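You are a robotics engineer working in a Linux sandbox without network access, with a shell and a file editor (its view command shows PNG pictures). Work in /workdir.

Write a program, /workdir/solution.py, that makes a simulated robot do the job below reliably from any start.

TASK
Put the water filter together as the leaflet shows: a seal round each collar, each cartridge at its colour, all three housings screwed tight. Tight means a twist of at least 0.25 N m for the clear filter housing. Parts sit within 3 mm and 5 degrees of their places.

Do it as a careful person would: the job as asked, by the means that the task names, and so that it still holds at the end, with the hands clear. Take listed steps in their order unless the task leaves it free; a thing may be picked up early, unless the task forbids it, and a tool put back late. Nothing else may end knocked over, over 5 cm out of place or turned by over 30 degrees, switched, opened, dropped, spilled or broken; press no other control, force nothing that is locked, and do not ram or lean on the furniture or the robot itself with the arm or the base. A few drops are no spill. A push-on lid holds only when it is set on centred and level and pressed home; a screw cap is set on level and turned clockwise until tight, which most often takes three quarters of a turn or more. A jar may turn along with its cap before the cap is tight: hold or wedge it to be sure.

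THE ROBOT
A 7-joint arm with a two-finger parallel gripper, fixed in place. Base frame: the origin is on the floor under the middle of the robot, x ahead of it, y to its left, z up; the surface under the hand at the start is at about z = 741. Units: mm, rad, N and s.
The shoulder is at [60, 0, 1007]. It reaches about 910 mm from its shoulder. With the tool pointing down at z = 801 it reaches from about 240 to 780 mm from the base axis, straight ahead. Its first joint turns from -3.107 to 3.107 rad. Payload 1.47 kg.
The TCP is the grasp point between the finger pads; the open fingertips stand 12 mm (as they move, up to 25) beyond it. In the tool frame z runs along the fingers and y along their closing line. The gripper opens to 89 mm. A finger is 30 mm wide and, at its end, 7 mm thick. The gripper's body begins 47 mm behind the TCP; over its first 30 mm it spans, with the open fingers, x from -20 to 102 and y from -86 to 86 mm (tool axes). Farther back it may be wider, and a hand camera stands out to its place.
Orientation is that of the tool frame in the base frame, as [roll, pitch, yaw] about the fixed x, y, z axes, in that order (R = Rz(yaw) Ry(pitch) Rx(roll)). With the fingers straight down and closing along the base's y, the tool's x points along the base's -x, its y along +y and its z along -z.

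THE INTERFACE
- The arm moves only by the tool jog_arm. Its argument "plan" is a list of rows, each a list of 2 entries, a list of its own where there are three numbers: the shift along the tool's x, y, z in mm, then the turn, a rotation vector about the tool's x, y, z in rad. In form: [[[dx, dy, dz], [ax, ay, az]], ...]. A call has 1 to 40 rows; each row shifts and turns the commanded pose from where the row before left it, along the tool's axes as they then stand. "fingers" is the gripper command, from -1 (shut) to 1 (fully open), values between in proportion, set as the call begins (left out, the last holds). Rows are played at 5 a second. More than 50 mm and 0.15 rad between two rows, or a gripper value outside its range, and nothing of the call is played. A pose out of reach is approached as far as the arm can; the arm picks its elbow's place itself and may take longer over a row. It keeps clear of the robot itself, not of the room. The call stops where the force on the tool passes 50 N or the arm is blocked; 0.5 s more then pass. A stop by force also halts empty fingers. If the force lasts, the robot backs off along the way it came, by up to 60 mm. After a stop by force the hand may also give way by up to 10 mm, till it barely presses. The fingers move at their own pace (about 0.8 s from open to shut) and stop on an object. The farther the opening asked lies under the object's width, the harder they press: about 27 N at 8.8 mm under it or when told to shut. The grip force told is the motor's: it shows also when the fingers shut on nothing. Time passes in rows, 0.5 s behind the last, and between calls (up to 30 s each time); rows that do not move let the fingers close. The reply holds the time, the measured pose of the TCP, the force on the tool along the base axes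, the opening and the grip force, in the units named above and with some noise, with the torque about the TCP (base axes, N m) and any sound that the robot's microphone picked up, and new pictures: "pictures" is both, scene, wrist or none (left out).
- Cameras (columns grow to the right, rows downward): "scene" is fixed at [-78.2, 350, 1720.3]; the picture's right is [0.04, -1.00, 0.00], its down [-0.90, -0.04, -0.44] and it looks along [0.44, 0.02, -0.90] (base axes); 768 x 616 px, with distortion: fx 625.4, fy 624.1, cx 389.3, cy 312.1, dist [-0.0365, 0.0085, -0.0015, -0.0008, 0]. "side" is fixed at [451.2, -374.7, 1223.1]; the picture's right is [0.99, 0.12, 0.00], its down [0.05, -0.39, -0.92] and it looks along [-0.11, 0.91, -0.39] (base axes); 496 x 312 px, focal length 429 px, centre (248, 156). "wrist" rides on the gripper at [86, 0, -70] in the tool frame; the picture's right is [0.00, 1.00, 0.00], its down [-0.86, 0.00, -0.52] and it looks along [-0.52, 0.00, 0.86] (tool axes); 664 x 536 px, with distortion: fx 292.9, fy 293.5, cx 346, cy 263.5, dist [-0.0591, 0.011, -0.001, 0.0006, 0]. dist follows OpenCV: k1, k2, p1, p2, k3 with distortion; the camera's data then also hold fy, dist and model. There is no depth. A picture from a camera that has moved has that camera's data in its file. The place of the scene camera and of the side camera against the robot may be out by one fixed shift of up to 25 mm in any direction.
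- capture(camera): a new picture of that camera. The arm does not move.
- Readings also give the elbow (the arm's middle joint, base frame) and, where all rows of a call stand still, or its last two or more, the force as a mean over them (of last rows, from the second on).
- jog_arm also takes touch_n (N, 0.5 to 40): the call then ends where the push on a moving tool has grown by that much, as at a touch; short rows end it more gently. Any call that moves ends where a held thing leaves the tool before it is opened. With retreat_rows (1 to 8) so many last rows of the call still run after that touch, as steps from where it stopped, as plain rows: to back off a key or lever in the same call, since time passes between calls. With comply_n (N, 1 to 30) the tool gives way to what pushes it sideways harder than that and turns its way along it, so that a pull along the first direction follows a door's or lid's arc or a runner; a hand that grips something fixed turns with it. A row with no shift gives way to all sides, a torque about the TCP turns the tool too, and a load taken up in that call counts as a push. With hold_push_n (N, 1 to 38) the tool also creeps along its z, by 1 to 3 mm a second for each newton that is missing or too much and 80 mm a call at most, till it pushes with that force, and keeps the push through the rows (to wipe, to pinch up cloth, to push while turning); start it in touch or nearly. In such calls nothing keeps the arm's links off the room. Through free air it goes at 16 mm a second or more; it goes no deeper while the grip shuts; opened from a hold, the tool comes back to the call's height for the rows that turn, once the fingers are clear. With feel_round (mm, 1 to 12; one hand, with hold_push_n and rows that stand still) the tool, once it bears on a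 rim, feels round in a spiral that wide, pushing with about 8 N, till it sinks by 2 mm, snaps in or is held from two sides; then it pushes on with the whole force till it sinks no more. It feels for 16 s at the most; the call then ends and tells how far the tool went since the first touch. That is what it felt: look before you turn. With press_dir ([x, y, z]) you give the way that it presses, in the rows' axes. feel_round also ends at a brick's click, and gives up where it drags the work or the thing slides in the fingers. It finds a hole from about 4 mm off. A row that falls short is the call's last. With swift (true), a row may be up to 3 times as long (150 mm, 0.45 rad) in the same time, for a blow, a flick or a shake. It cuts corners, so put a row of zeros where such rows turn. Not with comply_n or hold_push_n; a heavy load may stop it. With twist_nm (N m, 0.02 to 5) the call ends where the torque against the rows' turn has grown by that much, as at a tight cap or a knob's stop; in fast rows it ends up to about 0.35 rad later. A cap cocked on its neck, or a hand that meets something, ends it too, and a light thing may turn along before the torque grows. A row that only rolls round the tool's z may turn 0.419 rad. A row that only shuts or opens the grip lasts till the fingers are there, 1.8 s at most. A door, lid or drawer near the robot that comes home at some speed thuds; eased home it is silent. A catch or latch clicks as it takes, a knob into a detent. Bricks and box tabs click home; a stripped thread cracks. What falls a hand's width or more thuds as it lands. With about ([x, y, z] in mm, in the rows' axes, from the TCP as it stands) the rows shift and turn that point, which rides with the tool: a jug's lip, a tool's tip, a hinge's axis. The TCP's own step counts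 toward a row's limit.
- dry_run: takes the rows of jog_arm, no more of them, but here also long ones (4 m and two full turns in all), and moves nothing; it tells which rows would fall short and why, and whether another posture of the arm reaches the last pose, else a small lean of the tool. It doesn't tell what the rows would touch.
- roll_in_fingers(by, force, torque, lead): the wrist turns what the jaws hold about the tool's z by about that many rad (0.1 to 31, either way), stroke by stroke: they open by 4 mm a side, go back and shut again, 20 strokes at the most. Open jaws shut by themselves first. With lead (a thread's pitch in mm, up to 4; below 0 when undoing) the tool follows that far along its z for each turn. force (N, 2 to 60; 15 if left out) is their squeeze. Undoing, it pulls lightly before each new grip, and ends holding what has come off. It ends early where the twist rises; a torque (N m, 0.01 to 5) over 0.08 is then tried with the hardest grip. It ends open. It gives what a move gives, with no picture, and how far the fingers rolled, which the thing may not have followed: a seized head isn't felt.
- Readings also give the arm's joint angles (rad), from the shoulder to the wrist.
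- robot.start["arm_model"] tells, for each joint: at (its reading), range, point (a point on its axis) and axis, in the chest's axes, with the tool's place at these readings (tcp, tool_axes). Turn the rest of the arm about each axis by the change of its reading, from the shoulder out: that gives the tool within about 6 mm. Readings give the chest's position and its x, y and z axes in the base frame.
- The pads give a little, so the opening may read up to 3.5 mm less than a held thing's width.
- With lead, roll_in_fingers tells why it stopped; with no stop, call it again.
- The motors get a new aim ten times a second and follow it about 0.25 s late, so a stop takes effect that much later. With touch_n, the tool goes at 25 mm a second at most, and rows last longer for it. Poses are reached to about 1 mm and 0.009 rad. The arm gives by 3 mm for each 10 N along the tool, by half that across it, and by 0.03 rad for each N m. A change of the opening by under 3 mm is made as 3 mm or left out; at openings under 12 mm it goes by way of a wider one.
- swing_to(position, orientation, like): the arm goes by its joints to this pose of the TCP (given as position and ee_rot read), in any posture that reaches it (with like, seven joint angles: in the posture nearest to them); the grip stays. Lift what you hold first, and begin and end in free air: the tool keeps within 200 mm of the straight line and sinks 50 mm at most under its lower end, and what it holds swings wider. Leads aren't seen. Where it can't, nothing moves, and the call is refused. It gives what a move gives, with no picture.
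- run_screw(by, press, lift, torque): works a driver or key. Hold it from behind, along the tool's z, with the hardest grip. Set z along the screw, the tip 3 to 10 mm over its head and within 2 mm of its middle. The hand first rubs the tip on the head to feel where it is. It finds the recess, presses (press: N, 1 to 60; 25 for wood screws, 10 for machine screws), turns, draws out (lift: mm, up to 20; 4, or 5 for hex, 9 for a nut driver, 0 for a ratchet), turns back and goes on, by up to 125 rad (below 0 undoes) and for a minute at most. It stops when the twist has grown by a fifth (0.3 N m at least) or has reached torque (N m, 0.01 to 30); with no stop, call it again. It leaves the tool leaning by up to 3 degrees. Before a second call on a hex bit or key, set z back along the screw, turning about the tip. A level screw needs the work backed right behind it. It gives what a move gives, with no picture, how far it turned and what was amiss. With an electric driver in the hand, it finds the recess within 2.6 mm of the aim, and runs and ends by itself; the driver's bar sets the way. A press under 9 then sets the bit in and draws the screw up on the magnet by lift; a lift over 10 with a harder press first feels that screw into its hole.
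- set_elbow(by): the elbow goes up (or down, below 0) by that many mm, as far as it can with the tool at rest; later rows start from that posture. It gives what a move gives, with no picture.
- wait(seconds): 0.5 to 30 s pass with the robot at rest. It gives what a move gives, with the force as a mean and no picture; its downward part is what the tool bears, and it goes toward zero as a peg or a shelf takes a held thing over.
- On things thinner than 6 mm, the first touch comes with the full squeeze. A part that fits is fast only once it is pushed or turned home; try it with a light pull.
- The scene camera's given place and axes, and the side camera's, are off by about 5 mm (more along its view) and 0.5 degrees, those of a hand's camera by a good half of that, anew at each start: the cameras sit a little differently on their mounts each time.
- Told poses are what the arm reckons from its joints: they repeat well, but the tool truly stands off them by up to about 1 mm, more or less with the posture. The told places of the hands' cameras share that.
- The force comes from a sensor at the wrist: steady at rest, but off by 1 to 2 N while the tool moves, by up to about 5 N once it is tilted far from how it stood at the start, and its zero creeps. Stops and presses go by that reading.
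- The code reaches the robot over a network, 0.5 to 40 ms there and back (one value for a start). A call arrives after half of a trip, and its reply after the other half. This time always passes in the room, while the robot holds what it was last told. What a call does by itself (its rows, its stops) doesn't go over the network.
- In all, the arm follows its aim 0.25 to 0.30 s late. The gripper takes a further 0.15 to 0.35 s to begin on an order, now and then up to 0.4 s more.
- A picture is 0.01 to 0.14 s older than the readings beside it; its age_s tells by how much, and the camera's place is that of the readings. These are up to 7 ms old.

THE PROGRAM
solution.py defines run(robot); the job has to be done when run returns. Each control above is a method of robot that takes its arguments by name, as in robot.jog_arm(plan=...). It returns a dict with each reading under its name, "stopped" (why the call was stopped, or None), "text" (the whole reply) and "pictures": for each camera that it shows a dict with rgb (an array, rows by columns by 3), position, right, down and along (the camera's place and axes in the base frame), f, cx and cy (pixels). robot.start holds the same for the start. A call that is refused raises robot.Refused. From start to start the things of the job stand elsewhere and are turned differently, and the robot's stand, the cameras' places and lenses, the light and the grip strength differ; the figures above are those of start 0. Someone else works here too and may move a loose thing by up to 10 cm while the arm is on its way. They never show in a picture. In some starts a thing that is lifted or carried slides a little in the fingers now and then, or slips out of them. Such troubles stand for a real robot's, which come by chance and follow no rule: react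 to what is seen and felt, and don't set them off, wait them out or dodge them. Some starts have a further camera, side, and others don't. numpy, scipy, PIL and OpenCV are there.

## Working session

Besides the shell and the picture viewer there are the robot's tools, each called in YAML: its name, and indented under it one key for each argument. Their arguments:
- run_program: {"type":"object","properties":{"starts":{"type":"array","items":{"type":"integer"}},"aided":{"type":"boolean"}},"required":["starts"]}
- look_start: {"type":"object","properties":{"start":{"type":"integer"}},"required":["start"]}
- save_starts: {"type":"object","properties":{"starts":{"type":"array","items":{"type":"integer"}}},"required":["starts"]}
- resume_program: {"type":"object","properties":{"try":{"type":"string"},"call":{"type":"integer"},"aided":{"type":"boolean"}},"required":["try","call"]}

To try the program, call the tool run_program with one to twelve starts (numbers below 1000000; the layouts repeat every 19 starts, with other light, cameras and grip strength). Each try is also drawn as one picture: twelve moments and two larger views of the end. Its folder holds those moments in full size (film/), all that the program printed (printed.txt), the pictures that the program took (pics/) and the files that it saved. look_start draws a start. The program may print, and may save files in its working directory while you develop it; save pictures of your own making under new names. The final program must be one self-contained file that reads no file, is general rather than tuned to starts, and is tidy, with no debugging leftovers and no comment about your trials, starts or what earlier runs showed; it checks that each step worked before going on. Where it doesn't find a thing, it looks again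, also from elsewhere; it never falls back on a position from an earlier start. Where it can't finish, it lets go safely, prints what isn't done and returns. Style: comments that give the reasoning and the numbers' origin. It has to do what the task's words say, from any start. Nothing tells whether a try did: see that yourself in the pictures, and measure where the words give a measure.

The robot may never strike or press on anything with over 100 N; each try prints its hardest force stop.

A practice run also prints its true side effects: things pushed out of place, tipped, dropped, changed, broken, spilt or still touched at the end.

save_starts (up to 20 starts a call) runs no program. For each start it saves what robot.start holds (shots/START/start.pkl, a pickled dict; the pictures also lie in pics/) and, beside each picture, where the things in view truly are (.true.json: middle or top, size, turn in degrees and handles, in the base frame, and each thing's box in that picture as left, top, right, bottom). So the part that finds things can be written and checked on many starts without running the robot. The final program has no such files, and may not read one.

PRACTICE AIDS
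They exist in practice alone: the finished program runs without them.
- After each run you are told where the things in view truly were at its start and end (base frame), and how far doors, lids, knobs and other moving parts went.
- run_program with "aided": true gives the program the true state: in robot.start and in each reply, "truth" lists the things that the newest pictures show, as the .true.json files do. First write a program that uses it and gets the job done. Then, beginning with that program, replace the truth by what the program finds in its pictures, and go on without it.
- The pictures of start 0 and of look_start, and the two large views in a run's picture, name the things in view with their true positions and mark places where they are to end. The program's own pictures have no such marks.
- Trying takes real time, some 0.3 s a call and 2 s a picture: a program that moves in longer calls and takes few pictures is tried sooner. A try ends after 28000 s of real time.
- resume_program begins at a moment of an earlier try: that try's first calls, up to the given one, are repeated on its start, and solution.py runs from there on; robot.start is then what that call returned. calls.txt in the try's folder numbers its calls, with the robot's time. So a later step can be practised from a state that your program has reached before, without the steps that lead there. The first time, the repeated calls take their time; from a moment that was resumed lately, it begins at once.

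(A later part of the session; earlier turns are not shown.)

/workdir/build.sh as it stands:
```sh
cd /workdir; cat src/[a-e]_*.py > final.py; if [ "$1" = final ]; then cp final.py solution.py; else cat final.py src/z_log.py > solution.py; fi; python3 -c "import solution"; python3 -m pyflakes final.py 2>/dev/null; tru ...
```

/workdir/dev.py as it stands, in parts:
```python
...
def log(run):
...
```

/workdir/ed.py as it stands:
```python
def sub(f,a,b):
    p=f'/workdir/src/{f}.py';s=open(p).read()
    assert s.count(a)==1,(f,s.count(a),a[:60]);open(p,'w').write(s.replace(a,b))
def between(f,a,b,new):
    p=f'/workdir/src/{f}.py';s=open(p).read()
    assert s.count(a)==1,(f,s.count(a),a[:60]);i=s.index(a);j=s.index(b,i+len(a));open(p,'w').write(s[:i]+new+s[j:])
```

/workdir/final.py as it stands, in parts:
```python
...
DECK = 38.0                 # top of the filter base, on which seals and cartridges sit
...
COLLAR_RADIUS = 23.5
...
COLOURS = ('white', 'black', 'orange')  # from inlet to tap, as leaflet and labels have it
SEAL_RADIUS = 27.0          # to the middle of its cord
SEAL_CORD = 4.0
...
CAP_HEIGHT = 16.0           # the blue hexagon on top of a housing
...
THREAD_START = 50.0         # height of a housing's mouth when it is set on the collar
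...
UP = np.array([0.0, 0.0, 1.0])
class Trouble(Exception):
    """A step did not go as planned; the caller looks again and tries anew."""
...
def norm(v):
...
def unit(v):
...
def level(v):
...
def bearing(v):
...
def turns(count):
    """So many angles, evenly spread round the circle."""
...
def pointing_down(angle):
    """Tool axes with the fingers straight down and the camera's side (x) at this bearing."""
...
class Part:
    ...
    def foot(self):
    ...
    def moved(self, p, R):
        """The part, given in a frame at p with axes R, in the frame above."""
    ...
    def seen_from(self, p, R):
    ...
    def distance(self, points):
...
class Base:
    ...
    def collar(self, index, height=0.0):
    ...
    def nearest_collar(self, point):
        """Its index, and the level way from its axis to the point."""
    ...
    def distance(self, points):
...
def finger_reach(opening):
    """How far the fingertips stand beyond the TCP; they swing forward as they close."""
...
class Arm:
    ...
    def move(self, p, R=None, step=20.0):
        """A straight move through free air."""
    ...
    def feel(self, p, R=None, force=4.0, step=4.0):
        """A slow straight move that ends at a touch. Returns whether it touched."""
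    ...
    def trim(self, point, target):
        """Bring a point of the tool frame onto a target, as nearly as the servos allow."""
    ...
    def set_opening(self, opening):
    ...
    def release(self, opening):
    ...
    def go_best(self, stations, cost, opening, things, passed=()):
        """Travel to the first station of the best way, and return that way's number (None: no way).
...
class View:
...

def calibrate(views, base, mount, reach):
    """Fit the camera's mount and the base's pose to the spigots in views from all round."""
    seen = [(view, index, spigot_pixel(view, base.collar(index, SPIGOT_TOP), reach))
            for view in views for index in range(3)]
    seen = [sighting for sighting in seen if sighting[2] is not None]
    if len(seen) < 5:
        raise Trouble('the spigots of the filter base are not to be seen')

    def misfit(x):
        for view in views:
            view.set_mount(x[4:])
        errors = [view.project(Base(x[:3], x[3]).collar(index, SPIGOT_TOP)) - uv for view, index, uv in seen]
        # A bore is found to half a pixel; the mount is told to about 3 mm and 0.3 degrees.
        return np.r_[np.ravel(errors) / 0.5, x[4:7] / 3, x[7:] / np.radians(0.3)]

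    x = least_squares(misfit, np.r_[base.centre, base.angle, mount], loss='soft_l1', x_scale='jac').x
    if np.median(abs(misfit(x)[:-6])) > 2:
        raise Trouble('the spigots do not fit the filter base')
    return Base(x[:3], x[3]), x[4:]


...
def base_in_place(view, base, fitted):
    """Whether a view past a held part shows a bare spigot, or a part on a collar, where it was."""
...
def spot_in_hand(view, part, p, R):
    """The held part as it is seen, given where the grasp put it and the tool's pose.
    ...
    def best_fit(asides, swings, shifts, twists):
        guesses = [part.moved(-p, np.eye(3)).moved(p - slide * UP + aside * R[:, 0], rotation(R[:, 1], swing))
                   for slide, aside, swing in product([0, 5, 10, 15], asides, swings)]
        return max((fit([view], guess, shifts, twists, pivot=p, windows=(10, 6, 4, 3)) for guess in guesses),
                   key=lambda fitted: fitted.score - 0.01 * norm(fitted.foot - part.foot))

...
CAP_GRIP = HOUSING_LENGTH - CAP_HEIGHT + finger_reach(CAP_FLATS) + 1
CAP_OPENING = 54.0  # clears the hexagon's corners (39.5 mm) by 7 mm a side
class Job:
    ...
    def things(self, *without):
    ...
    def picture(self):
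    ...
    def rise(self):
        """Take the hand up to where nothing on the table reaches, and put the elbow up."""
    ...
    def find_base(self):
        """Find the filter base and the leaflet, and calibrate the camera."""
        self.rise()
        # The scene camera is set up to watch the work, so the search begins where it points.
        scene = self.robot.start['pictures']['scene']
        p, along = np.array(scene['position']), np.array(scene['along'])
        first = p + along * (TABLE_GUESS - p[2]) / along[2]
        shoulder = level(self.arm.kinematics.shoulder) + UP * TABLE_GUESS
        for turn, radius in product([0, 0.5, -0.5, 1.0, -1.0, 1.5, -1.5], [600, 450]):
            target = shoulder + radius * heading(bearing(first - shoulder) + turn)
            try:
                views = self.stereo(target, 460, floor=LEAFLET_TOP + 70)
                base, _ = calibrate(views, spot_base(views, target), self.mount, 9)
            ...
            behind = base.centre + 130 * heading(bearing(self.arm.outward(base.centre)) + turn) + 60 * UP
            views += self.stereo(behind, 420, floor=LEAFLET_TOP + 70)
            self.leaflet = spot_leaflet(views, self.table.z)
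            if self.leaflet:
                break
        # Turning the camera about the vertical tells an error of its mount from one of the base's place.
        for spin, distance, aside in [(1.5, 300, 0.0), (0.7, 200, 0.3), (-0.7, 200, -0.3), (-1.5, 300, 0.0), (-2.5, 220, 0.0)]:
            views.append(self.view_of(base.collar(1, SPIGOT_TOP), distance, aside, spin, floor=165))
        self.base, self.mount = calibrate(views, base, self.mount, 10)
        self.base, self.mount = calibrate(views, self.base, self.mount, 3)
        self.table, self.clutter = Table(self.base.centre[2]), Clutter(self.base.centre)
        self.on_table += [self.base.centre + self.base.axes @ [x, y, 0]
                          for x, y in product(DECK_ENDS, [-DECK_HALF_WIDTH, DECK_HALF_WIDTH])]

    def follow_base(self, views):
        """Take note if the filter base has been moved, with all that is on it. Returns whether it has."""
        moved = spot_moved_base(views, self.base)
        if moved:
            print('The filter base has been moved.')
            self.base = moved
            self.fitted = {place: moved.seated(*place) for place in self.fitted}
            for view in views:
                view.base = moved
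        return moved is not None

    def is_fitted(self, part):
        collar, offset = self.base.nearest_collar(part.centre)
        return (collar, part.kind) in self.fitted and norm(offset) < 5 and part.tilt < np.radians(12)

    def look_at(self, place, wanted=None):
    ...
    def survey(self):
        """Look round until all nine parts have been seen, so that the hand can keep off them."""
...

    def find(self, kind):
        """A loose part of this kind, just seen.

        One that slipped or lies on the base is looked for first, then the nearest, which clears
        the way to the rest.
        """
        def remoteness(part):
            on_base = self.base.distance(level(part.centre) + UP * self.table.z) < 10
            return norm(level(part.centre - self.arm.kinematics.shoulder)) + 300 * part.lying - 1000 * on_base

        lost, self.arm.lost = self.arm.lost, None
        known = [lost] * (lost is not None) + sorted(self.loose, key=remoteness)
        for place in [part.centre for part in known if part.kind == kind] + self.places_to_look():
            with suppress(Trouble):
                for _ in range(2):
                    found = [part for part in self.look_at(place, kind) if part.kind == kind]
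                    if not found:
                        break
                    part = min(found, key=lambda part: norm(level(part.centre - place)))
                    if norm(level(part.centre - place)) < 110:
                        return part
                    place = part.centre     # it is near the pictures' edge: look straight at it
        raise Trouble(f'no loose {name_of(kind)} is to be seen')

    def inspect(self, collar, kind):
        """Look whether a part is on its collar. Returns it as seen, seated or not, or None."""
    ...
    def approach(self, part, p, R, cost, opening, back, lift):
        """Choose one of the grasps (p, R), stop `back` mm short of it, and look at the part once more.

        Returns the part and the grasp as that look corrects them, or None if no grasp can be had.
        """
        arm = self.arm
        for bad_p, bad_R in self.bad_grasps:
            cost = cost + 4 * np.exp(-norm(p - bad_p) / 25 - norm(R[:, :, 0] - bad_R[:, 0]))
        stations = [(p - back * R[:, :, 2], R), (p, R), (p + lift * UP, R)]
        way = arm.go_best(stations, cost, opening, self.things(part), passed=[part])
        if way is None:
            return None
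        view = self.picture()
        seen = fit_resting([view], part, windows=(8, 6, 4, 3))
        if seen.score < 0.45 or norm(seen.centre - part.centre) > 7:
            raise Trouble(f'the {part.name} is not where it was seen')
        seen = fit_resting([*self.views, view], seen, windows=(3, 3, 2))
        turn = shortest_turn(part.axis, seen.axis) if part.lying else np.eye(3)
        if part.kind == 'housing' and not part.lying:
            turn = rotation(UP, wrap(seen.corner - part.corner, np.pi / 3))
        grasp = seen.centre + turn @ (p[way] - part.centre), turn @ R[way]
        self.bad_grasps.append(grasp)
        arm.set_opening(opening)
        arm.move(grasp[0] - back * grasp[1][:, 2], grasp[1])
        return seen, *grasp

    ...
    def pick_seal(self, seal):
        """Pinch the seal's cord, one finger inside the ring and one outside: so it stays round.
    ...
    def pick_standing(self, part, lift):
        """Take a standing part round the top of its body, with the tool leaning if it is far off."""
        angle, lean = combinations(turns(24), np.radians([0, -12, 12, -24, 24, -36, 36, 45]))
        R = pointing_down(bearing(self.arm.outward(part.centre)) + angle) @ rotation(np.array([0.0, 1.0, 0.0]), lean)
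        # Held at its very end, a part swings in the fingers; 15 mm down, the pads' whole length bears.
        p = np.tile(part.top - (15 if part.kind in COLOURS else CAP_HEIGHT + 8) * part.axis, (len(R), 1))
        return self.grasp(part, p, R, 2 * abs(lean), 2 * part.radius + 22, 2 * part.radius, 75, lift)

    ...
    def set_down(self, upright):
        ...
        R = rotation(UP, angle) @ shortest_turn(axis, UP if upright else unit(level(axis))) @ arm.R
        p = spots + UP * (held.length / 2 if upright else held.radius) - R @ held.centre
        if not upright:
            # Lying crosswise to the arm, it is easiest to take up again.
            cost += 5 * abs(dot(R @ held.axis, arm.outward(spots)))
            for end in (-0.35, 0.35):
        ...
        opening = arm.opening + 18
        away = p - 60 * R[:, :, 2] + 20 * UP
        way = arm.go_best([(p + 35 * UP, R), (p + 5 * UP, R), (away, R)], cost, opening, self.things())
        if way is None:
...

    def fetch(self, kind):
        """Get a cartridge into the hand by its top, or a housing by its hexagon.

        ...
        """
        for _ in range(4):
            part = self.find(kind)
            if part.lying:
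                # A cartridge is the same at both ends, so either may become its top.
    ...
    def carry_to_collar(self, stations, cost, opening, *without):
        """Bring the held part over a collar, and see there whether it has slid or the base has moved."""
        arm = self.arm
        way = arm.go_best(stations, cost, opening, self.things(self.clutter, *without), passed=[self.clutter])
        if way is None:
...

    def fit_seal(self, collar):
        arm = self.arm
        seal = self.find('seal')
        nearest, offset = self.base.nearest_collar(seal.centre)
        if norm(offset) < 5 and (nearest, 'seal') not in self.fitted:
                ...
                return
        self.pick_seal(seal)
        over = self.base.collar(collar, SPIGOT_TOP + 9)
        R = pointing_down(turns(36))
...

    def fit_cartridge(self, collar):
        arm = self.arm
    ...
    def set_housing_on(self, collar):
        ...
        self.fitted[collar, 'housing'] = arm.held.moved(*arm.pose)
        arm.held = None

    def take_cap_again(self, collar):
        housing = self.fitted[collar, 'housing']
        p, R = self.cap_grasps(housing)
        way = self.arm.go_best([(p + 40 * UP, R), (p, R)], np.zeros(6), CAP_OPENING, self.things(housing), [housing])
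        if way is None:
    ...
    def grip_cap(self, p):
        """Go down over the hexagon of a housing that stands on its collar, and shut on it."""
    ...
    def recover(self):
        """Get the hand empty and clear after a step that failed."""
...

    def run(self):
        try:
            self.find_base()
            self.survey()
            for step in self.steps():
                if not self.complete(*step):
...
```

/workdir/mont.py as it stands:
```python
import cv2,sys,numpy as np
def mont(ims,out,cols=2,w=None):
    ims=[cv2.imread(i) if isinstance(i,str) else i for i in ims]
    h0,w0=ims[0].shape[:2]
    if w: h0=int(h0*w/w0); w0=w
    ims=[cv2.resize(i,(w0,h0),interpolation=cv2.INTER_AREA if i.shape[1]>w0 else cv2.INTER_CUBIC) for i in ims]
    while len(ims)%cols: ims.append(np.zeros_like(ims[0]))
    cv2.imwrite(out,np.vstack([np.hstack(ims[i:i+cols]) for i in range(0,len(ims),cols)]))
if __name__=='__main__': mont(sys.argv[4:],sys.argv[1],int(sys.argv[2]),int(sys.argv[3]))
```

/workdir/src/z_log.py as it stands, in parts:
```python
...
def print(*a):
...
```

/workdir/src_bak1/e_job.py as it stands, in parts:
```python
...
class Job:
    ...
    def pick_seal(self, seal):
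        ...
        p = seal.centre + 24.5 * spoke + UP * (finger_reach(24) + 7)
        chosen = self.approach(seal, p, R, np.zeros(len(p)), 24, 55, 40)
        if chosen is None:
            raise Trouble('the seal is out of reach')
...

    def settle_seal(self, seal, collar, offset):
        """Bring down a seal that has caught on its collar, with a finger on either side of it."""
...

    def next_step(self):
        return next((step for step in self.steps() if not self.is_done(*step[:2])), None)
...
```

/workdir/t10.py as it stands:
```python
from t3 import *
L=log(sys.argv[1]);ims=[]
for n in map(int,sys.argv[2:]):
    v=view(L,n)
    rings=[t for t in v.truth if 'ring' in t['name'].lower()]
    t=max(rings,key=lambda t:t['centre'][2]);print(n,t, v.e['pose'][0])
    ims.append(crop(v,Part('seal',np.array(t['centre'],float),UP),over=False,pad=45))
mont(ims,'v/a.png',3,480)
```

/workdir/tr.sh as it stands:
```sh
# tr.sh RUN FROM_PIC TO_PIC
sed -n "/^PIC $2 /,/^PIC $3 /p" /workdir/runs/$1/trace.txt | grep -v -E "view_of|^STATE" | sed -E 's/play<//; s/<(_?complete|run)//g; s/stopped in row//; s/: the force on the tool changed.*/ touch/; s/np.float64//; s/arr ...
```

```bash
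cd /workdir && cp src_bak1/*.py src/ && cat > e2.py <<'E'
from ed import *
# --- seals
sub('e_job','''        chosen = self.approach(seal, p, R, np.zeros(len(p)), 24, 55, 40)
''','''        # A seal that lies aslant is best taken where its cord runs level: at its lowest point.
        cost = 30 * abs(R[:, :, 0] @ seal.axis) + 8 * spoke[:, 2]
        chosen = self.approach(seal, p, R, cost * (seal.tilt > np.radians(6)), 24, 55, 40)
''')
between('e_job','''        seal = self.find('seal')
''','''        self.pick_seal(seal)
''','''        seal = self.find('seal', self.base.collar(collar))
        nearest, offset = self.base.nearest_collar(seal.centre)
        if norm(offset) < SEAL_RADIUS - 5 and (nearest, 'seal') not in self.fitted:
            self.settle_seal(seal, nearest)
            if nearest != collar:
                self.inspect(nearest, 'seal')
            return
''')
between('e_job','    def settle_seal(self','    def fit_cartridge','''    def settle_seal(self, seal, collar):
        """Bring down a seal that has caught on its collar.

        It leans, with its low side on the deck. Pushed up to the collar there, it clears the rim
        on the other side and drops. One that is stuck higher up is wiped down to the deck first.
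        """
        arm, middle = self.arm, self.base.collar(collar)
        if seal.centre[2] - SEAL_RADIUS * np.sin(seal.tilt) > self.table.z + DECK + 2 * SEAL_CORD:
            self.straddle(middle, bearing(seal.axis), 2 * COLLAR_RADIUS + 4, seal)
        else:
            offset = level(seal.centre - middle)
            low_side = unit(offset + SEAL_RADIUS * level(seal.axis))
            # The pushing finger starts 4 mm outside the seal, the other 5 mm behind the collar.
            push = offset @ low_side + seal.radius * np.cos(seal.tilt) + 4 - (COLLAR_RADIUS + SEAL_CORD)
            self.straddle(middle + (push - 1) / 2 * low_side, bearing(low_side), 2 * COLLAR_RADIUS + 9 + push, seal)
            arm.move(arm.aim[0] + 0.8 * UP)
            arm.feel(arm.aim[0] - (push + 2) * low_side, force=2.5, step=1)
            arm.move(arm.aim[0] + 1.5 * low_side)
        arm.move(arm.aim[0] + 50 * UP, step=10)

''')
between('e_job','    def next_step(self):','    def run(self):','')
sub('e_job',"in self.fitted and norm(offset) < 5\n","in self.fitted and norm(offset) < 5 and part.tilt < np.radians(12)\n")
between('e_job','    def find(self, kind):','        lost, self.arm.lost','''    def find(self, kind, near):
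        """A loose part of this kind, just seen.

        One that slipped or lies on the base is looked for first, then the nearest to a point.
        """
        def remoteness(part):
            on_base = self.base.distance(level(part.centre) + UP * self.table.z) < 10
            return norm(level(part.centre - near)) + 300 * part.lying - 1000 * on_base

''')
sub('e_job','''            part = self.find(kind)
''','''            part = self.find(kind, self.arm.kinematics.shoulder)     # the nearest clears the way to the rest
''')
# --- deck touch
sub('e_job','''        self.base, self.mount = calibrate(views, base, self.mount, 10)
        self.base, self.mount = calibrate(views, self.base, self.mount, 3)
''','''        self.base, self.mount = calibrate(views, base, self.mount, 10)
        # Pictures from above tell the height only to about 3 mm; a touch on the deck tells it to 1 mm.
        table_z = self.straddle(self.base.centre, self.base.angle + np.pi / 2, 66) - DECK
        self.arm.move(self.arm.aim[0] + 50 * UP, step=10)
        if abs(table_z - self.base.centre[2]) > 7:
            raise Trouble('the deck is not felt where it is seen')
        self.base, self.mount = calibrate(views, self.base, self.mount, 3, table_z)
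''')
sub('e_job','''    def follow_base(self, views):''','''    def straddle(self, middle, angle, opening, *without):
        """Set the fingertips down on the deck, to either side of a collar at this bearing.

        Returns the height at which they touched something.
        """
        arm = self.arm
        p, R = middle + UP * (DECK + finger_reach(opening)), pointing_down(angle + np.pi / 2 + turns(2))
        stations = [(np.tile(p + height * UP, (2, 1)), R) for height in (50, 6)]
        if arm.go_best(stations, np.zeros(2), opening, self.things(*without)) is None:
            raise Trouble('the collar is out of reach')
        arm.set_opening(opening)
        arm.trim(np.zeros(3), p + 28 * UP)
        if not (arm.feel(arm.aim[0] - 22 * UP, step=2) or arm.feel(arm.aim[0] - 14 * UP, force=2, step=1)):
            raise Trouble('the fingers did not meet the deck')
        return arm.p[2] - finger_reach(arm.opening)

    def follow_base(self, views):''')
sub('c_view','''def calibrate(views, base, mount, reach):
    """Fit the camera's mount and the base's pose to the spigots in views from all round."""''','''def calibrate(views, base, mount, reach, table_z=None):
    """Fit the camera's mount and the base's pose to the spigots in views from all round.

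    Each spigot is looked for within `reach` of where it should be.
    """''')
sub('c_view','''        # A bore is found to half a pixel; the mount is told to about 3 mm and 0.3 degrees.
        return np.r_[np.ravel(errors) / 0.5, x[4:7] / 3, x[7:] / np.radians(0.3)]
''','''        # A bore is found to half a pixel; the mount is told to about 3 mm and 0.3 degrees.
        height = 0 if table_z is None else (x[2] - table_z) / 0.2
        return np.r_[np.ravel(errors) / 0.5, height, x[4:7] / 3, x[7:] / np.radians(0.3)]
''')
sub('c_view','misfit(x)[:-6]','misfit(x)[:-7]')
sub('e_job','''        self.rise()
        # The scene camera''','''        self.rise()
        self.base, self.mount = None, np.zeros(6)
        # The scene camera''')
sub('e_job','''    def run(self):
        try:
            self.find_base()
            self.survey()
''','''    def prepare(self):
        for _ in range(3):
            try:
                self.find_base()
                return self.survey()
            except Trouble as trouble:
                print(f'Looking again: {trouble}.')
                self.recover()
        raise Trouble('the filter base could not be located')

    def run(self):
        try:
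            self.prepare()
''')
# --- slides
between('e_job','''        view = self.picture()
        if self.base is not self.doubted''','    def fit_seal','''        self.look_past_part()
        return way

    def look_past_part(self):
        """See whether the held part has slid, and whether the base is still in its place."""
        arm, view = self.arm, self.picture()
        if self.base is not self.doubted and not base_in_place(view, self.base, self.fitted):
            self.doubted = self.base
            raise Trouble('the filter base is not seen where it was')
        arm.held = spot_in_hand(view, arm.held.moved(*arm.pose), *arm.pose).seen_from(*arm.pose)

    def lower_onto(self, collar, start, seat, depth):
        """Lower the held part's foot on a collar's axis, slowly from one height to `depth` under another.

        If it catches above that seat, look again and try a little to the sides, first along the
        tool's x, where the fingers do not centre it.
        """
        arm = self.arm
        x, y, hover = unit(level(arm.R[:, 0])), unit(level(arm.R[:, 1])), arm.aim[0][2]
        for aside in (0 * x, 2.5 * x, -2.5 * x, 2.5 * y, -2.5 * y, 5 * x, -5 * x):
            target = self.base.collar(collar, start) + aside
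            if not arm.feel(target - arm.R @ arm.held.foot, step=5):
                arm.trim(arm.held.foot, target)
                arm.feel(arm.aim[0] - (start - seat + depth) * UP, force=3.5, step=2)
            if arm.held.moved(*arm.pose).foot[2] < self.table.z + seat:
                return
            arm.move(level(arm.aim[0]) + hover * UP, step=8)
            self.look_past_part()
        raise Trouble(f'the {arm.held.name} does not go on')

''')
sub('e_job','''        """Bring the held part over a collar, and see there whether it has slid or the base has moved."""
        arm = self.arm
        way = arm.go_best(''','''        """Bring the held part over a collar by the best of the ways, and return that way's number."""
        way = self.arm.go_best(''')
between('e_job','''        away = p - 60 * R[:, :, 2] + 20 * UP
''','''    def fetch''','''        away = 20 * UP - 60 * R[:, :, 2]
        way = arm.go_best([(p + 40 * UP, R), (p + 5 * UP, R), (p + away, R)], cost, opening, self.things())
        if way is None:
            return False
        # A part that has slid in the fingers touches early.
        if not (arm.feel(p[way] + 12 * UP, step=3) or arm.feel(p[way] - 20 * UP, force=3, step=1.5)):
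            raise Trouble(f'the {held.name} did not come to rest on the table')
        self.loose.append(held.moved(p[way], R[way]))
        arm.release(opening)
        arm.move(arm.aim[0] + away[way], step=10)
        return True

''')
sub('e_job','''        arm.held = None

    def take_cap_again''','''        arm.held = None
        if arm.p[2] - self.table.z > THREAD_START + CAP_GRIP + 2.5:     # it has slid: take it lower
            arm.set_opening(CAP_OPENING)
            self.grip_cap(self.base.collar(collar, THREAD_START + CAP_GRIP))

    def take_cap_again''')
sub('e_job','''        # Held at its very end, a part swings in the fingers; 15 mm down, the pads' whole length bears.
        p = np.tile(part.top - (15 if part.kind in COLOURS else CAP_HEIGHT + 8) * part.axis, (len(R), 1))
''','''        # Held at its very end, a part swings in the fingers; 24 mm down, the pads' whole length bears.
        p = np.tile(part.top - 24 * part.axis, (len(R), 1))
''')
sub('d_parts','product([0, 5, 10, 15], asides, swings)','product(range(0, 16 if part.kind not in COLOURS else 36, 5), asides, swings)')
E
python3 e2.py && bash build.sh && cat > t11.py <<'E'
from t3 import *
for run in sys.argv[1:]:
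    L=log(run)
    for n,e in enumerate(L):
        if e['held'] and e['held'][0]!='seal':
            v=view(L,n);v.last_row=v.middle[1]+.66*v.focal[1]
            part=Part(*e['held']).moved(*e['pose'])
            t=min(v.truth,key=lambda t:norm(t['centre']-part.centre)); true=t['centre']-part.centre
            out=[]
            for s in ([0,7,13,22,28] if part.kind!='housing' else [0,4,8,12]):
                if true[2]<-5 and s: continue
                t0=time.time();g=spot_in_hand(v,replace(part,centre=part.centre+s*UP),*e['pose'])
                out.append(f'{s}:{(g.centre-t["centre"])[2]:.1f}/{norm(level(g.centre-t["centre"])):.1f}({g.score:.2f})')
            print(run,n,part.kind,true,*out,f'{time.time()-t0:.1f}s')
E
python3 t11.py 022_start3 022_start8 020_start0
```

```text
022_start3 82 white [ -0.43  -0.94 -21.41] 0:-2.3/1.0(1.00) 0.4s
022_start3 92 white [0.26 0.11 1.19] 0:-1.2/0.3(1.00) 7:-1.2/0.3(1.00) 13:-1.2/0.3(1.00) 22:-0.5/1.2(0.88) 28:14.9/0.3(1.00) 0.3s
022_start3 98 black [ 0.6  -0.49  1.59] 0:-1.7/0.8(1.00) 7:-1.7/0.8(1.00) 13:-1.7/0.8(1.00) 22:-1.7/0.8(1.00) 28:-1.7/0.8(1.00) 0.3s
022_start3 104 orange [-0.13 -0.33  1.99] 0:-2.2/0.4(1.00) 7:-2.0/0.4(1.00) 13:-2.0/0.4(1.00) 22:-2.0/0.4(1.00) 28:-2.0/0.4(1.00) 0.3s
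022_start3 113 housing [-0.25 -0.5   1.49] 0:-2.2/0.6(1.00) 4:-2.3/0.6(1.00) 8:-2.2/0.6(1.00) 12:-2.2/0.6(1.00) 0.2s
022_start3 122 housing [0.65 0.07 1.79] 0:-1.8/0.7(1.00) 4:-1.8/0.7(1.00) 8:-1.7/0.7(1.00) 12:-1.8/0.7(1.00) 0.2s
022_start8 36 white [-1.63  0.2   1.21] 0:-1.5/1.6(1.00) 7:-1.5/1.6(1.00) 13:-1.5/1.6(1.00) 22:-0.8/1.7(0.95) 28:23.0/1.6(1.00) 0.3s
022_start8 42 black [-0.63  0.96  1.11] 0:-1.3/1.1(1.00) 7:-1.3/1.1(1.00) 13:-1.3/1.1(1.00) 22:16.5/1.1(1.00) 28:17.6/1.1(1.00) 0.3s
022_start8 48 orange [-1.36  0.88  1.31] 0:-1.1/1.6(1.00) 7:-1.0/1.6(1.00) 13:-1.1/1.6(1.00) 22:-1.0/1.6(1.00) 28:15.7/1.6(1.00) 0.3s
022_start8 57 housing [-0.49  0.16  0.99] 0:0.1/0.5(1.00) 4:0.1/0.5(1.00) 8:0.1/0.5(1.00) 12:0.1/0.5(1.00) 0.2s
022_start8 66 housing [-1.52  0.64  1.98] 0:-2.0/1.7(1.00) 4:-2.1/1.7(1.00) 8:-1.3/1.7(1.00) 12:-1.4/1.7(1.00) 0.2s
022_start8 80 housing [-0.37  0.58  1.52] 0:-1.1/0.7(1.00) 4:-1.1/0.7(1.00) 8:-1.1/0.7(1.00) 12:-1.0/0.7(1.00) 0.2s
020_start0 38 white [-0.68 -0.49  1.21] 0:-1.2/0.8(1.00) 7:-1.2/0.8(1.00) 13:-1.2/0.8(1.00) 22:20.3/0.8(1.00) 28:20.3/0.8(1.00) 0.3s
020_start0 44 black [-0.13 -0.47  1.01] 0:-1.0/0.5(1.00) 7:-1.0/0.5(1.00) 13:-1.0/0.5(1.00) 22:20.4/0.5(1.00) 28:20.4/0.5(1.00) 0.3s
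020_start0 50 orange [-0.27  0.19  0.91] 0:-1.1/0.3(1.00) 7:-1.1/0.3(1.00) 13:-1.0/0.3(1.00) 22:-0.2/0.4(0.93) 28:-0.2/0.4(0.94) 0.3s
020_start0 61 housing [ 0.65 -0.37  0.91] 0:-0.6/0.7(1.00) 4:-0.6/0.7(1.00) 8:-0.2/0.7(1.00) 12:-0.6/0.7(1.00) 0.2s
020_start0 70 housing [ 1.07 -0.34  0.71] 0:-1.2/1.1(1.00) 4:-0.2/1.1(1.00) 8:-0.4/1.1(1.00) 12:-0.5/1.1(1.00) 0.2s
020_start0 79 housing [-0.36 -0.55  1.21] 0:-0.3/0.7(1.00) 4:-0.1/0.7(1.00) 8:-0.2/0.7(1.00) 12:-0.2/0.7(1.00) 0.2s
```

```bash
cd /workdir && python3 - <<'E'
from ed import *
sub('d_parts','key=lambda fitted: fitted.score - 0.01 * norm(fitted.foot - part.foot))','key=lambda fitted: fitted.score - norm((fitted.foot - part.foot) * [0.01, 0.01, 0.002]))')
E
python3 t11.py 022_start3 022_start8 020_start0; python3 dev.py 3 480 022_start3 82 92 113
```

```text
022_start3 82 white [ -0.43  -0.94 -21.41] 0:-2.3/1.0(1.00) 0.3s
022_start3 92 white [0.26 0.11 1.19] 0:-1.2/0.3(1.00) 7:-1.2/0.3(1.00) 13:-1.2/0.3(1.00) 22:-1.2/0.3(1.00) 28:-1.2/0.3(1.00) 0.3s
022_start3 98 black [ 0.6  -0.49  1.59] 0:-1.7/0.8(1.00) 7:-1.7/0.8(1.00) 13:-1.7/0.8(1.00) 22:-1.7/0.8(1.00) 28:-1.7/0.8(1.00) 0.3s
022_start3 104 orange [-0.13 -0.33  1.99] 0:-2.2/0.4(1.00) 7:-2.0/0.4(1.00) 13:-2.0/0.4(1.00) 22:-2.0/0.4(1.00) 28:-2.0/0.4(1.00) 0.3s
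022_start3 113 housing [-0.25 -0.5   1.49] 0:-2.2/0.6(1.00) 4:-2.3/0.6(1.00) 8:-2.2/0.6(1.00) 12:-2.2/0.6(1.00) 0.2s
022_start3 122 housing [0.65 0.07 1.79] 0:-1.8/0.7(1.00) 4:-1.8/0.7(1.00) 8:-1.7/0.7(1.00) 12:-1.8/0.7(1.00) 0.2s
022_start8 36 white [-1.63  0.2   1.21] 0:-1.5/1.6(1.00) 7:-1.5/1.6(1.00) 13:-1.5/1.6(1.00) 22:-1.5/1.6(1.00) 28:-1.5/1.6(1.00) 0.3s
022_start8 42 black [-0.63  0.96  1.11] 0:-1.3/1.1(1.00) 7:-1.3/1.1(1.00) 13:-1.3/1.1(1.00) 22:-1.3/1.1(1.00) 28:-1.3/1.1(1.00) 0.3s
022_start8 48 orange [-1.36  0.88  1.31] 0:-1.1/1.6(1.00) 7:-1.0/1.6(1.00) 13:-1.1/1.6(1.00) 22:-1.0/1.6(1.00) 28:-1.1/1.6(1.00) 0.3s
022_start8 57 housing [-0.49  0.16  0.99] 0:0.1/0.5(1.00) 4:0.1/0.5(1.00) 8:0.1/0.5(1.00) 12:0.1/0.5(1.00) 0.2s
022_start8 66 housing [-1.52  0.64  1.98] 0:-2.0/1.7(1.00) 4:-2.1/1.7(1.00) 8:-1.3/1.7(1.00) 12:-1.4/1.7(1.00) 0.2s
022_start8 80 housing [-0.37  0.58  1.52] 0:-1.1/0.7(1.00) 4:-1.1/0.7(1.00) 8:-1.1/0.7(1.00) 12:-1.0/0.7(1.00) 0.2s
020_start0 38 white [-0.68 -0.49  1.21] 0:-1.2/0.8(1.00) 7:-1.2/0.8(1.00) 13:-1.2/0.8(1.00) 22:-1.2/0.8(1.00) 28:-1.2/0.8(1.00) 0.3s
020_start0 44 black [-0.13 -0.47  1.01] 0:-1.0/0.5(1.00) 7:-1.0/0.5(1.00) 13:-1.0/0.5(1.00) 22:-1.0/0.5(1.00) 28:-1.0/0.5(1.00) 0.3s
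020_start0 50 orange [-0.27  0.19  0.91] 0:-1.1/0.3(1.00) 7:-1.1/0.3(1.00) 13:-1.0/0.3(1.00) 22:-1.1/0.3(1.00) 28:-1.0/0.3(1.00) 0.3s
020_start0 61 housing [ 0.65 -0.37  0.91] 0:-0.6/0.7(1.00) 4:-0.6/0.7(1.00) 8:-0.2/0.7(1.00) 12:-0.6/0.7(1.00) 0.2s
020_start0 70 housing [ 1.07 -0.34  0.71] 0:-1.2/1.1(1.00) 4:-0.2/1.1(1.00) 8:-0.4/1.1(1.00) 12:-0.5/1.1(1.00) 0.2s
020_start0 79 housing [-0.36 -0.55  1.21] 0:-0.3/0.7(1.00) 4:-0.1/0.7(1.00) 8:-0.2/0.7(1.00) 12:-0.2/0.7(1.00) 0.2s
```

View /workdir/v/a.png

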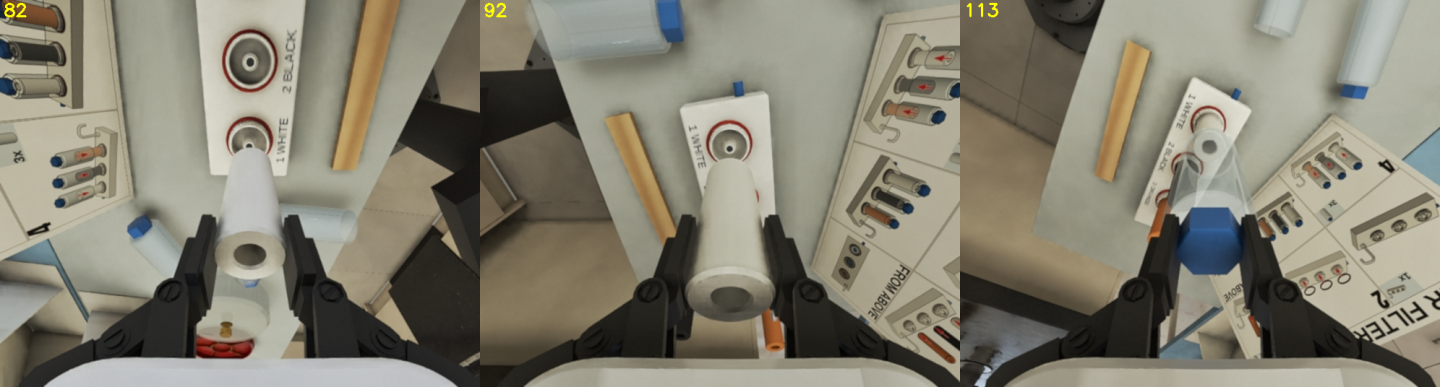

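```bash
cd /workdir && python3 mkres.py 022_start3 2 "arm.held = None; arm.aim = arm.pose; j.bad_grasps = []
j.complete(1, 'seal', j.fit_seal)
j.complete(2, 'seal', j.fit_seal)" && python3 -c "import solution"
```

```text
76 114.0 s jog_arm
(('the seal left the fingers',), 114.0)
```

```bash
cd /workdir && ls runs | tail -4 && tail -8 solution.py | cut -c1-160 && grep -c "def straddle" solution.py && python3 -c "import solution; print('imports')"
```

```text
023_start3
024_start3
025_start0
026_start0
import base64
def _run(robot):
    j = thaw(pickle.loads(zlib.decompress(base64.b64decode(b'eJztfQmYXVWV7tlkggAqraLRrxsFW+IEKmBjP6Qu0rYtURoHEFAMGSpUJKRCqhIIg4KQMFhOULTSTtjgEwe0H05fOxUir8EB226
    j.robot = j.arm.robot = robot; j.arm.read(robot.start if 'position' in robot.start else robot.wait(seconds=0.5)); JOB.append(j)
    arm = j.arm
    arm.held = None; arm.aim = arm.pose; j.bad_grasps = []
    j.complete(1, 'seal', j.fit_seal)
    j.complete(2, 'seal', j.fit_seal)
1
imports
```

resume_program:
  try: "022_start3"
  call: 83
  aided: true

```text
start 3: the program ran to its end; ended at 204 s after 51 calls; force stops 0; side effects: none; picture: runs/027_start3/film.png
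truly, at the start (base frame, mm): water filter base middle [582.0, 339.0, 802.0], turned -42.0 degrees; red seal ring middle [398.0, 312.0, 753.0], turned -41.0 degrees; white filter cartridge middle [728.0, 98.0, 794.0], turned -151.0 degrees; red seal ring middle [462.0, 256.0, 753.0], turned -41.0 degrees; black filter cartridge middle [647.0, 85.0, 794.0], turned -148.0 degrees; red seal ring middle [526.0, 200.0, 753.0], turned -41.0 degrees; orange filter cartridge middle [820.0, 161.0, 794.0], turned -93.0 degrees; clear filter housing middle [331.0, 431.0, 768.0], turned 42.0 degrees; clear filter housing middle [342.0, 564.0, 768.0], turned 150.0 degrees; clear filter housing middle [453.0, 663.0, 768.0], turned -18.0 degrees; seal rest middle [462.0, 256.0, 745.0], turned -41.0 degrees
truly, at the end (base frame, mm): water filter base middle [582.0, 339.0, 802.0], turned -42.0 degrees; red seal ring middle [501.0, 409.0, 779.0], turned -81.0 degrees; white filter cartridge middle [728.0, 98.0, 794.0], turned -151.0 degrees; red seal ring middle [566.0, 354.0, 779.0], turned -69.0 degrees; black filter cartridge middle [647.0, 85.0, 794.0], turned -148.0 degrees; red seal ring middle [628.0, 297.0, 779.0], turned -171.0 degrees; orange filter cartridge middle [820.0, 161.0, 794.0], turned -93.0 degrees; clear filter housing middle [331.0, 431.0, 768.0], turned 42.0 degrees; clear filter housing middle [342.0, 564.0, 768.0], turned 150.0 degrees; clear filter housing middle [453.0, 663.0, 768.0], turned -18.0 degrees; seal rest middle [462.0, 256.0, 745.0], turned -41.0 degrees; water filter leaflet middle [754.0, 522.0, 871.0], turned -51.0 degrees
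[12] twists []
```

```bash
cd /workdir && bash tr.sh 027_start3 1 4 200 | grep -v "trim\|travel" | sed -E 's/ q\[.*\]//'; python3 mkres.py 022_start3 4 "arm.held = None; arm.aim = arm.pose; j.bad_grasps = []
arm.lost = j.inspect(2, 'seal')
j.complete(2, 'seal', j.fit_seal)" && python3 -c "import solution"
```

```text
135.1 set_opening<straddle<settle_seal<fit_seal n2 {'fingers': 0.68} p[555.4 353.6 843. ] e[-0. -0.5 0.1] F[-0.7, -0.7, 0.4] T0.0 w74.9 
140.3 feel<straddle<settle_seal<fit_seal n11 {'touch_n': 4.0} p[556. 354. 798.2] e[0.5 -0. -0.1] F[-0.4, -0.7, 0.3] T0.01 w74.9 
142.3 feel<straddle<settle_seal<fit_seal n14 {'touch_n': 2} p[556.4 354.1 793.9] e[0.9 0.1 9.6] F[-0.5, -0.8, 0.4] T0.0 w74.9 8 touch
143.1 move<settle_seal<fit_seal n1 {} p[555.5 353.4 794.8] e[-0.9 -0.7 0.1] F[-1.1, -0.9, 0.1] T0.0 w74.9 
147.9 feel<settle_seal<fit_seal n21 {'touch_n': 2.5} p[574.4 354. 794.2] e[-3. -0.2 -0.5] F[-2.1, -1.0, 0.5] T0.0 w75.2 21 touch
148.7 move<settle_seal<fit_seal n1 {} p[573. 354.1 794.5] e[0.1 0.1 0.3] F[-1.0, -0.8, 0.2] T0.0 w74.9 
150.3 move<settle_seal<fit_seal n5 {} p[573.3 354.5 844.8] e[0.4 0.5 0.6] F[-0.2, -0.8, -0.1] T0.0 w74.9 
inspect 1 seal (([1.4, -0.2, 3.8]), 5, (0.94))
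202 306.1 s jog_arm
203 306.1 s capture
((2, 'seal'), 306.1)
```

resume_program:
  try: "022_start3"
  call: 231
  aided: true

```text
start 3: the program ran to its end; ended at 564 s after 142 calls; force stops 0; side effects: none; picture: runs/028_start3/film.png
truly, at the start (base frame, mm): water filter base middle [582.0, 339.0, 802.0], turned -42.0 degrees; red seal ring middle [398.0, 312.0, 753.0], turned -41.0 degrees; white filter cartridge middle [728.0, 98.0, 794.0], turned -151.0 degrees; red seal ring middle [462.0, 256.0, 753.0], turned -41.0 degrees; black filter cartridge middle [647.0, 85.0, 794.0], turned -148.0 degrees; red seal ring middle [526.0, 200.0, 753.0], turned -41.0 degrees; orange filter cartridge middle [820.0, 161.0, 794.0], turned -93.0 degrees; clear filter housing middle [331.0, 431.0, 768.0], turned 42.0 degrees; clear filter housing middle [342.0, 564.0, 768.0], turned 150.0 degrees; clear filter housing middle [453.0, 663.0, 768.0], turned -18.0 degrees; seal rest middle [462.0, 256.0, 745.0], turned -41.0 degrees
truly, at the end (base frame, mm): water filter base middle [582.0, 339.0, 802.0], turned -42.0 degrees; red seal ring middle [501.0, 409.0, 779.0], turned -81.0 degrees; white filter cartridge middle [728.0, 98.0, 794.0], turned -151.0 degrees; red seal ring middle [564.0, 355.0, 788.0], turned -49.0 degrees; black filter cartridge middle [647.0, 85.0, 794.0], turned -148.0 degrees; red seal ring middle [570.0, 390.0, 787.0], turned 59.0 degrees; orange filter cartridge middle [820.0, 161.0, 794.0], turned -93.0 degrees; clear filter housing middle [331.0, 431.0, 768.0], turned 42.0 degrees; clear filter housing middle [342.0, 564.0, 768.0], turned 150.0 degrees; clear filter housing middle [453.0, 663.0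, 768.0], turned -18.0 degrees; seal rest middle [462.0, 256.0, 745.0], turned -41.0 degrees; water filter leaflet middle [754.0, 522.0, 871.0], turned -51.0 degrees
[2] inspect: none 2 seal
[5] Collar 3, seal: the fingers shut to 0.0 mm on the seal, not to 8.5 mm.
[7] inspect: none 2 seal
[10] Collar 3, seal: the fingers shut to 0.0 mm on the seal, not to 8.5 mm.
[12] inspect: none 2 seal
[15] Collar 3, seal: the fingers shut to 0.0 mm on the seal, not to 8.5 mm.
[17] inspect: none 2 seal
[20] Collar 3, seal: the fingers shut to 0.0 mm on the seal, not to 8.5 mm.
[22] inspect: none 2 seal
[25] Collar 3, seal: the fingers shut to 0.0 mm on the seal, not to 8.5 mm.
[27] inspect: none 2 seal
[30] Collar 3, seal: the fingers shut to 0.0 mm on the seal, not to 8.5 mm.
[32] inspect: none 2 seal
[35] Collar 3, seal: the fingers shut to 0.0 mm on the seal, not to 8.5 mm.
[37] inspect: none 2 seal
[37] twists []
```

```bash
cd /workdir && sed -n 74,82p runs/017_start6/calls.txt; python3 -c "
from dev import *
L=log('017_start6')
for n in range(20,32): print(n,L[n]['t'],L[n]['by'][:4],L[n]['fitted'],[(t['centre'],t['tilt']) for t in L[n]['truth'] if 'ring' in t['name']])
"
```

```text
74 129.9 s jog_arm
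75 132.5 s jog_arm
76 133.8 s jog_arm
77 135.4 s jog_arm
78 137.3 s jog_arm
79 140.9 s jog_arm
80 140.9 s capture
81 142.9 s jog_arm
82 142.9 s capture
20 98.2 ['view_of', 'stereo', 'inspect', '_inspect'] [] [([653.0, 351.0, 774.0], 0), ([424.0, 304.0, 748.0], 0), ([494.0, 256.0, 748.0], 0)]
21 100.3 ['view_of', 'stereo', 'look_at', 'find'] [(0, 'seal')] [([653.0, 351.0, 774.0], 0), ([424.0, 304.0, 748.0], 0), ([494.0, 256.0, 748.0], 0)]
22 102.4 ['view_of', 'stereo', 'look_at', 'find'] [(0, 'seal')] [([653.0, 351.0, 774.0], 0), ([424.0, 304.0, 748.0], 0), ([494.0, 256.0, 748.0], 0)]
23 107.8 ['approach', 'pick_seal', 'fit_seal', 'complete'] [(0, 'seal')] [([653.0, 351.0, 774.0], 0), ([424.0, 304.0, 748.0], 0), ([494.0, 256.0, 748.0], 0)]
24 128.0 ['carry_to_collar', 'fit_seal', 'complete', 'run'] [(0, 'seal')] [([653.0, 351.0, 774.0], 0), ([581.0, 399.0, 822.0], 0), ([494.0, 256.0, 748.0], 0)]
25 140.9 ['view_of', 'stereo', 'inspect', '_inspect'] [(0, 'seal')] [([653.0, 351.0, 774.0], 0), ([582.0, 399.0, 782.0], 15), ([494.0, 256.0, 748.0], 0)]
26 142.9 ['view_of', 'stereo', 'inspect', '_inspect'] [(0, 'seal')] [([653.0, 351.0, 774.0], 0), ([582.0, 399.0, 782.0], 15), ([494.0, 256.0, 748.0], 0)]
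27 144.6 ['view_of', 'stereo', 'look_at', 'find'] [(0, 'seal')] [([653.0, 351.0, 774.0], 0), ([582.0, 399.0, 782.0], 15), ([494.0, 256.0, 748.0], 0)]
28 146.7 ['view_of', 'stereo', 'look_at', 'find'] [(0, 'seal')] [([653.0, 351.0, 774.0], 0), ([582.0, 399.0, 782.0], 15), ([494.0, 256.0, 748.0], 0)]
29 164.0 ['view_of', 'stereo', 'inspect', '_inspect'] [(0, 'seal')] [([653.0, 351.0, 774.0], 0), ([582.0, 399.0, 782.0], 15), ([494.0, 256.0, 748.0], 0)]
30 166.0 ['view_of', 'stereo', 'inspect', '_inspect'] [(0, 'seal')] [([653.0, 351.0, 774.0], 0), ([582.0, 399.0, 782.0], 15), ([494.0, 256.0, 748.0], 0)]
31 167.5 ['view_of', 'stereo', 'inspect', '_inspect'] [(0, 'seal')] [([653.0, 351.0, 774.0], 0), ([582.0, 399.0, 782.0], 15), ([494.0, 256.0, 748.0], 0)]
```

```bash
cd /workdir && bash tr.sh 028_start3 3 11 200 | grep -v "trim\|travel" | sed -E 's/ q\[.*\]//'; python3 t10.py 028_start3 2 4 9; python3 -c "
from dev import *
L=log('028_start3')
for n in (0,4,9,14,19): print([(t['centre'],t['tilt']) for t in L[n]['truth'] if 'ring' in t['name']],[(p['centre'],p['axis'],round(p['score'],2)) for p in L[n]['loose'] if p['kind']=='seal'])
"
```

```text
PIC 4 ['approach', 'pick_seal', 'fit_seal', 'complete']
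356.5 set_opening<approach<pick_seal<fit_seal n2 {'fingers': -0.46} p[577.8 341.6 885.6] e[-0.4 0.2 0.7] F[-0.8, -1.0, 0.0] T0.01 w23.4 
357.2 move<approach<pick_seal<fit_seal n1 {} p[577.8 341.5 885.5] e[-0.2 0.5 0.8] F[-0.9, -1.2, 0.4] T0.02 w23.4 
360.0 feel<pick_seal<fit_seal n11 {'touch_n': 4.0} p[578.2 340.7 829.8] e[0.2 -0.3 0.1] F[-0.6, -1.0, 0.4] T0.01 w23.4 
362.5 feel<pick_seal<fit_seal n14 {'touch_n': 2} p[578. 340.3 822.8] e[-0. -0.7 7.1] F[-0.5, -1.3, 0.4] T0.01 w23.4 10 touch
363.3 move<pick_seal<fit_seal n1 {} p[578.1 340.6 823.7] e[0.1 0.3 0.1] F[-0.3, -0.8, -0.2] T0.01 w23.4 
365.0 set_opening<take<lift<pick_seal<fit_seal n2 {'fingers': -1.0} p[578.1 340.6 823.6] e[0.1 0.3 0. ] F[-0.6, -1.0, 0.1] T0.02 w0.0 
!! ('the fingers shut to 0.0 mm on the seal, not to 8.5 mm',)
>> Collar 3, seal: the fingers shut to 0.0 mm on the seal, not to 8.5 mm.
366.6 set_opening<release<recover n2 {'fingers': -0.64} p[578.1 340.6 823.6] e[0. 0. 0.] F[-0.7, -1.2, 0.3] T0.02 w16.1 
369.5 feel<recover n12 {'touch_n': 10} p[577.8 340.7 884. ] e[-0.5 -0. 0.4] F[-0.7, -1.1, -0.3] T0.01 w16.1 
inspect 2 seal None
>> inspect: none 2 seal
PIC 9 ['approach', 'pick_seal', 'fit_seal', 'complete']
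384.6 set_opening<approach<pick_seal<fit_seal n2 {'fingers': -0.46} p[574.7 335.7 882.5] e[-0.2 0. 0.4] F[-0.6, -0.8, 0.2] T0.01 w24.1 
386.1 move<approach<pick_seal<fit_seal n1 {} p[574.6 335.5 883.4] e[-0.2 -0.6 -0.6] F[-1.0, -1.3, 0.1] T0.02 w24.1 
388.9 feel<pick_seal<fit_seal n11 {'touch_n': 4.0} p[574.1 335.2 829. ] e[-0.7 -0.9 0. ] F[-0.5, -1.1, 0.2] T0.02 w24.1 
391.8 feel<pick_seal<fit_seal n14 {'touch_n': 2} p[574.9 335.7 822.9] e[-0.3 -1.1 7.9] F[-0.6, -1.1, 0.3] T0.02 w24.1 8 touch
392.5 move<pick_seal<fit_seal n1 {} p[574.6 335.9 823.9] e[-0.3 0.2 0.2] F[-0.4, -1.0, 0.2] T0.02 w24.1 
394.1 set_opening<take<lift<pick_seal<fit_seal n2 {'fingers': -1.0} p[574.7 335.9 824. ] e[-0.2 0.2 0.3] F[-0.6, -1.1, 0.1] T0.02 w0.0 
!! ('the fingers shut to 0.0 mm on the seal, not to 8.5 mm',)
>> Collar 3, seal: the fingers shut to 0.0 mm on the seal, not to 8.5 mm.
395.4 set_opening<release<recover n2 {'fingers': -0.64} p[574.7 336. 824. ] e[0. 0.1 0. ] F[-0.4, -0.9, 0.2] T0.02 w16.1 
398.6 feel<recover n13 {'touch_n': 10} p[574.9 336.3 883.7] e[0.2 0.5 -0.3] F[-0.7, -1.1, 0.5] T0.02 w16.1 
2 {'name': 'red seal ring', 'centre': [562.0, 357.0, 789.0], 'size': [58.0, 58.0, 4.0], 'yaw': -50.0, 'tilt': 20, 'foot_top_z': [776.0, 801.0]} [ 571.7  248.4 1080.2]
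4 {'name': 'red seal ring', 'centre': [562.0, 357.0, 789.0], 'size': [58.0, 58.0, 4.0], 'yaw': -50.0, 'tilt': 20, 'foot_top_z': [776.0, 801.0]} [578.4 341.6 885.2]
9 {'name': 'red seal ring', 'centre': [564.0, 355.0, 788.0], 'size': [58.0, 58.0, 4.0], 'yaw': -49.0, 'tilt': 18, 'foot_top_z': [776.0, 799.0]} [574.8 335.6 882.5]
[([501.0, 409.0, 779.0], 0), ([562.0, 357.0, 789.0], 20), ([570.0, 387.0, 789.0], 21)] [(array([587.89, 340.91, 787.99]), array([ 0.33, -0.19,  0.93]), np.float64(1.0))]
[([501.0, 409.0, 779.0], 0), ([562.0, 357.0, 789.0], 20), ([570.0, 387.0, 789.0], 21)] [(array([570.04, 387.77, 786.84]), array([-0.01,  0.36,  0.93]), np.float64(1.0)), (array([561.74, 357.51, 788.55]), array([-0.25,  0.25,  0.94]), np.float64(1.0))]
[([501.0, 409.0, 779.0], 0), ([564.0, 355.0, 788.0], 18), ([570.0, 390.0, 787.0], 18)] [(array([570.24, 390.42, 786.22]), array([0.05, 0.3 , 0.95]), np.float64(1.0)), (array([563.51, 355.49, 785.32]), array([-0.2 ,  0.3 ,  0.93]), np.float64(1.0))]
[([501.0, 409.0, 779.0], 0), ([564.0, 355.0, 788.0], 18), ([570.0, 390.0, 787.0], 18)] [(array([563.36, 355.98, 785.68]), array([-0.19,  0.27,  0.94]), np.float64(1.0)), (array([570.08, 390.74, 787.94]), array([0.04, 0.32, 0.95]), np.float64(1.0))]
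[([501.0, 409.0, 779.0], 0), ([564.0, 355.0, 788.0], 18), ([570.0, 390.0, 787.0], 18)] [(array([570.2 , 390.73, 785.78]), array([0.05, 0.31, 0.95]), np.float64(1.0)), (array([563.38, 355.85, 785.55]), array([-0.2 ,  0.26,  0.95]), np.float64(1.0))]
```

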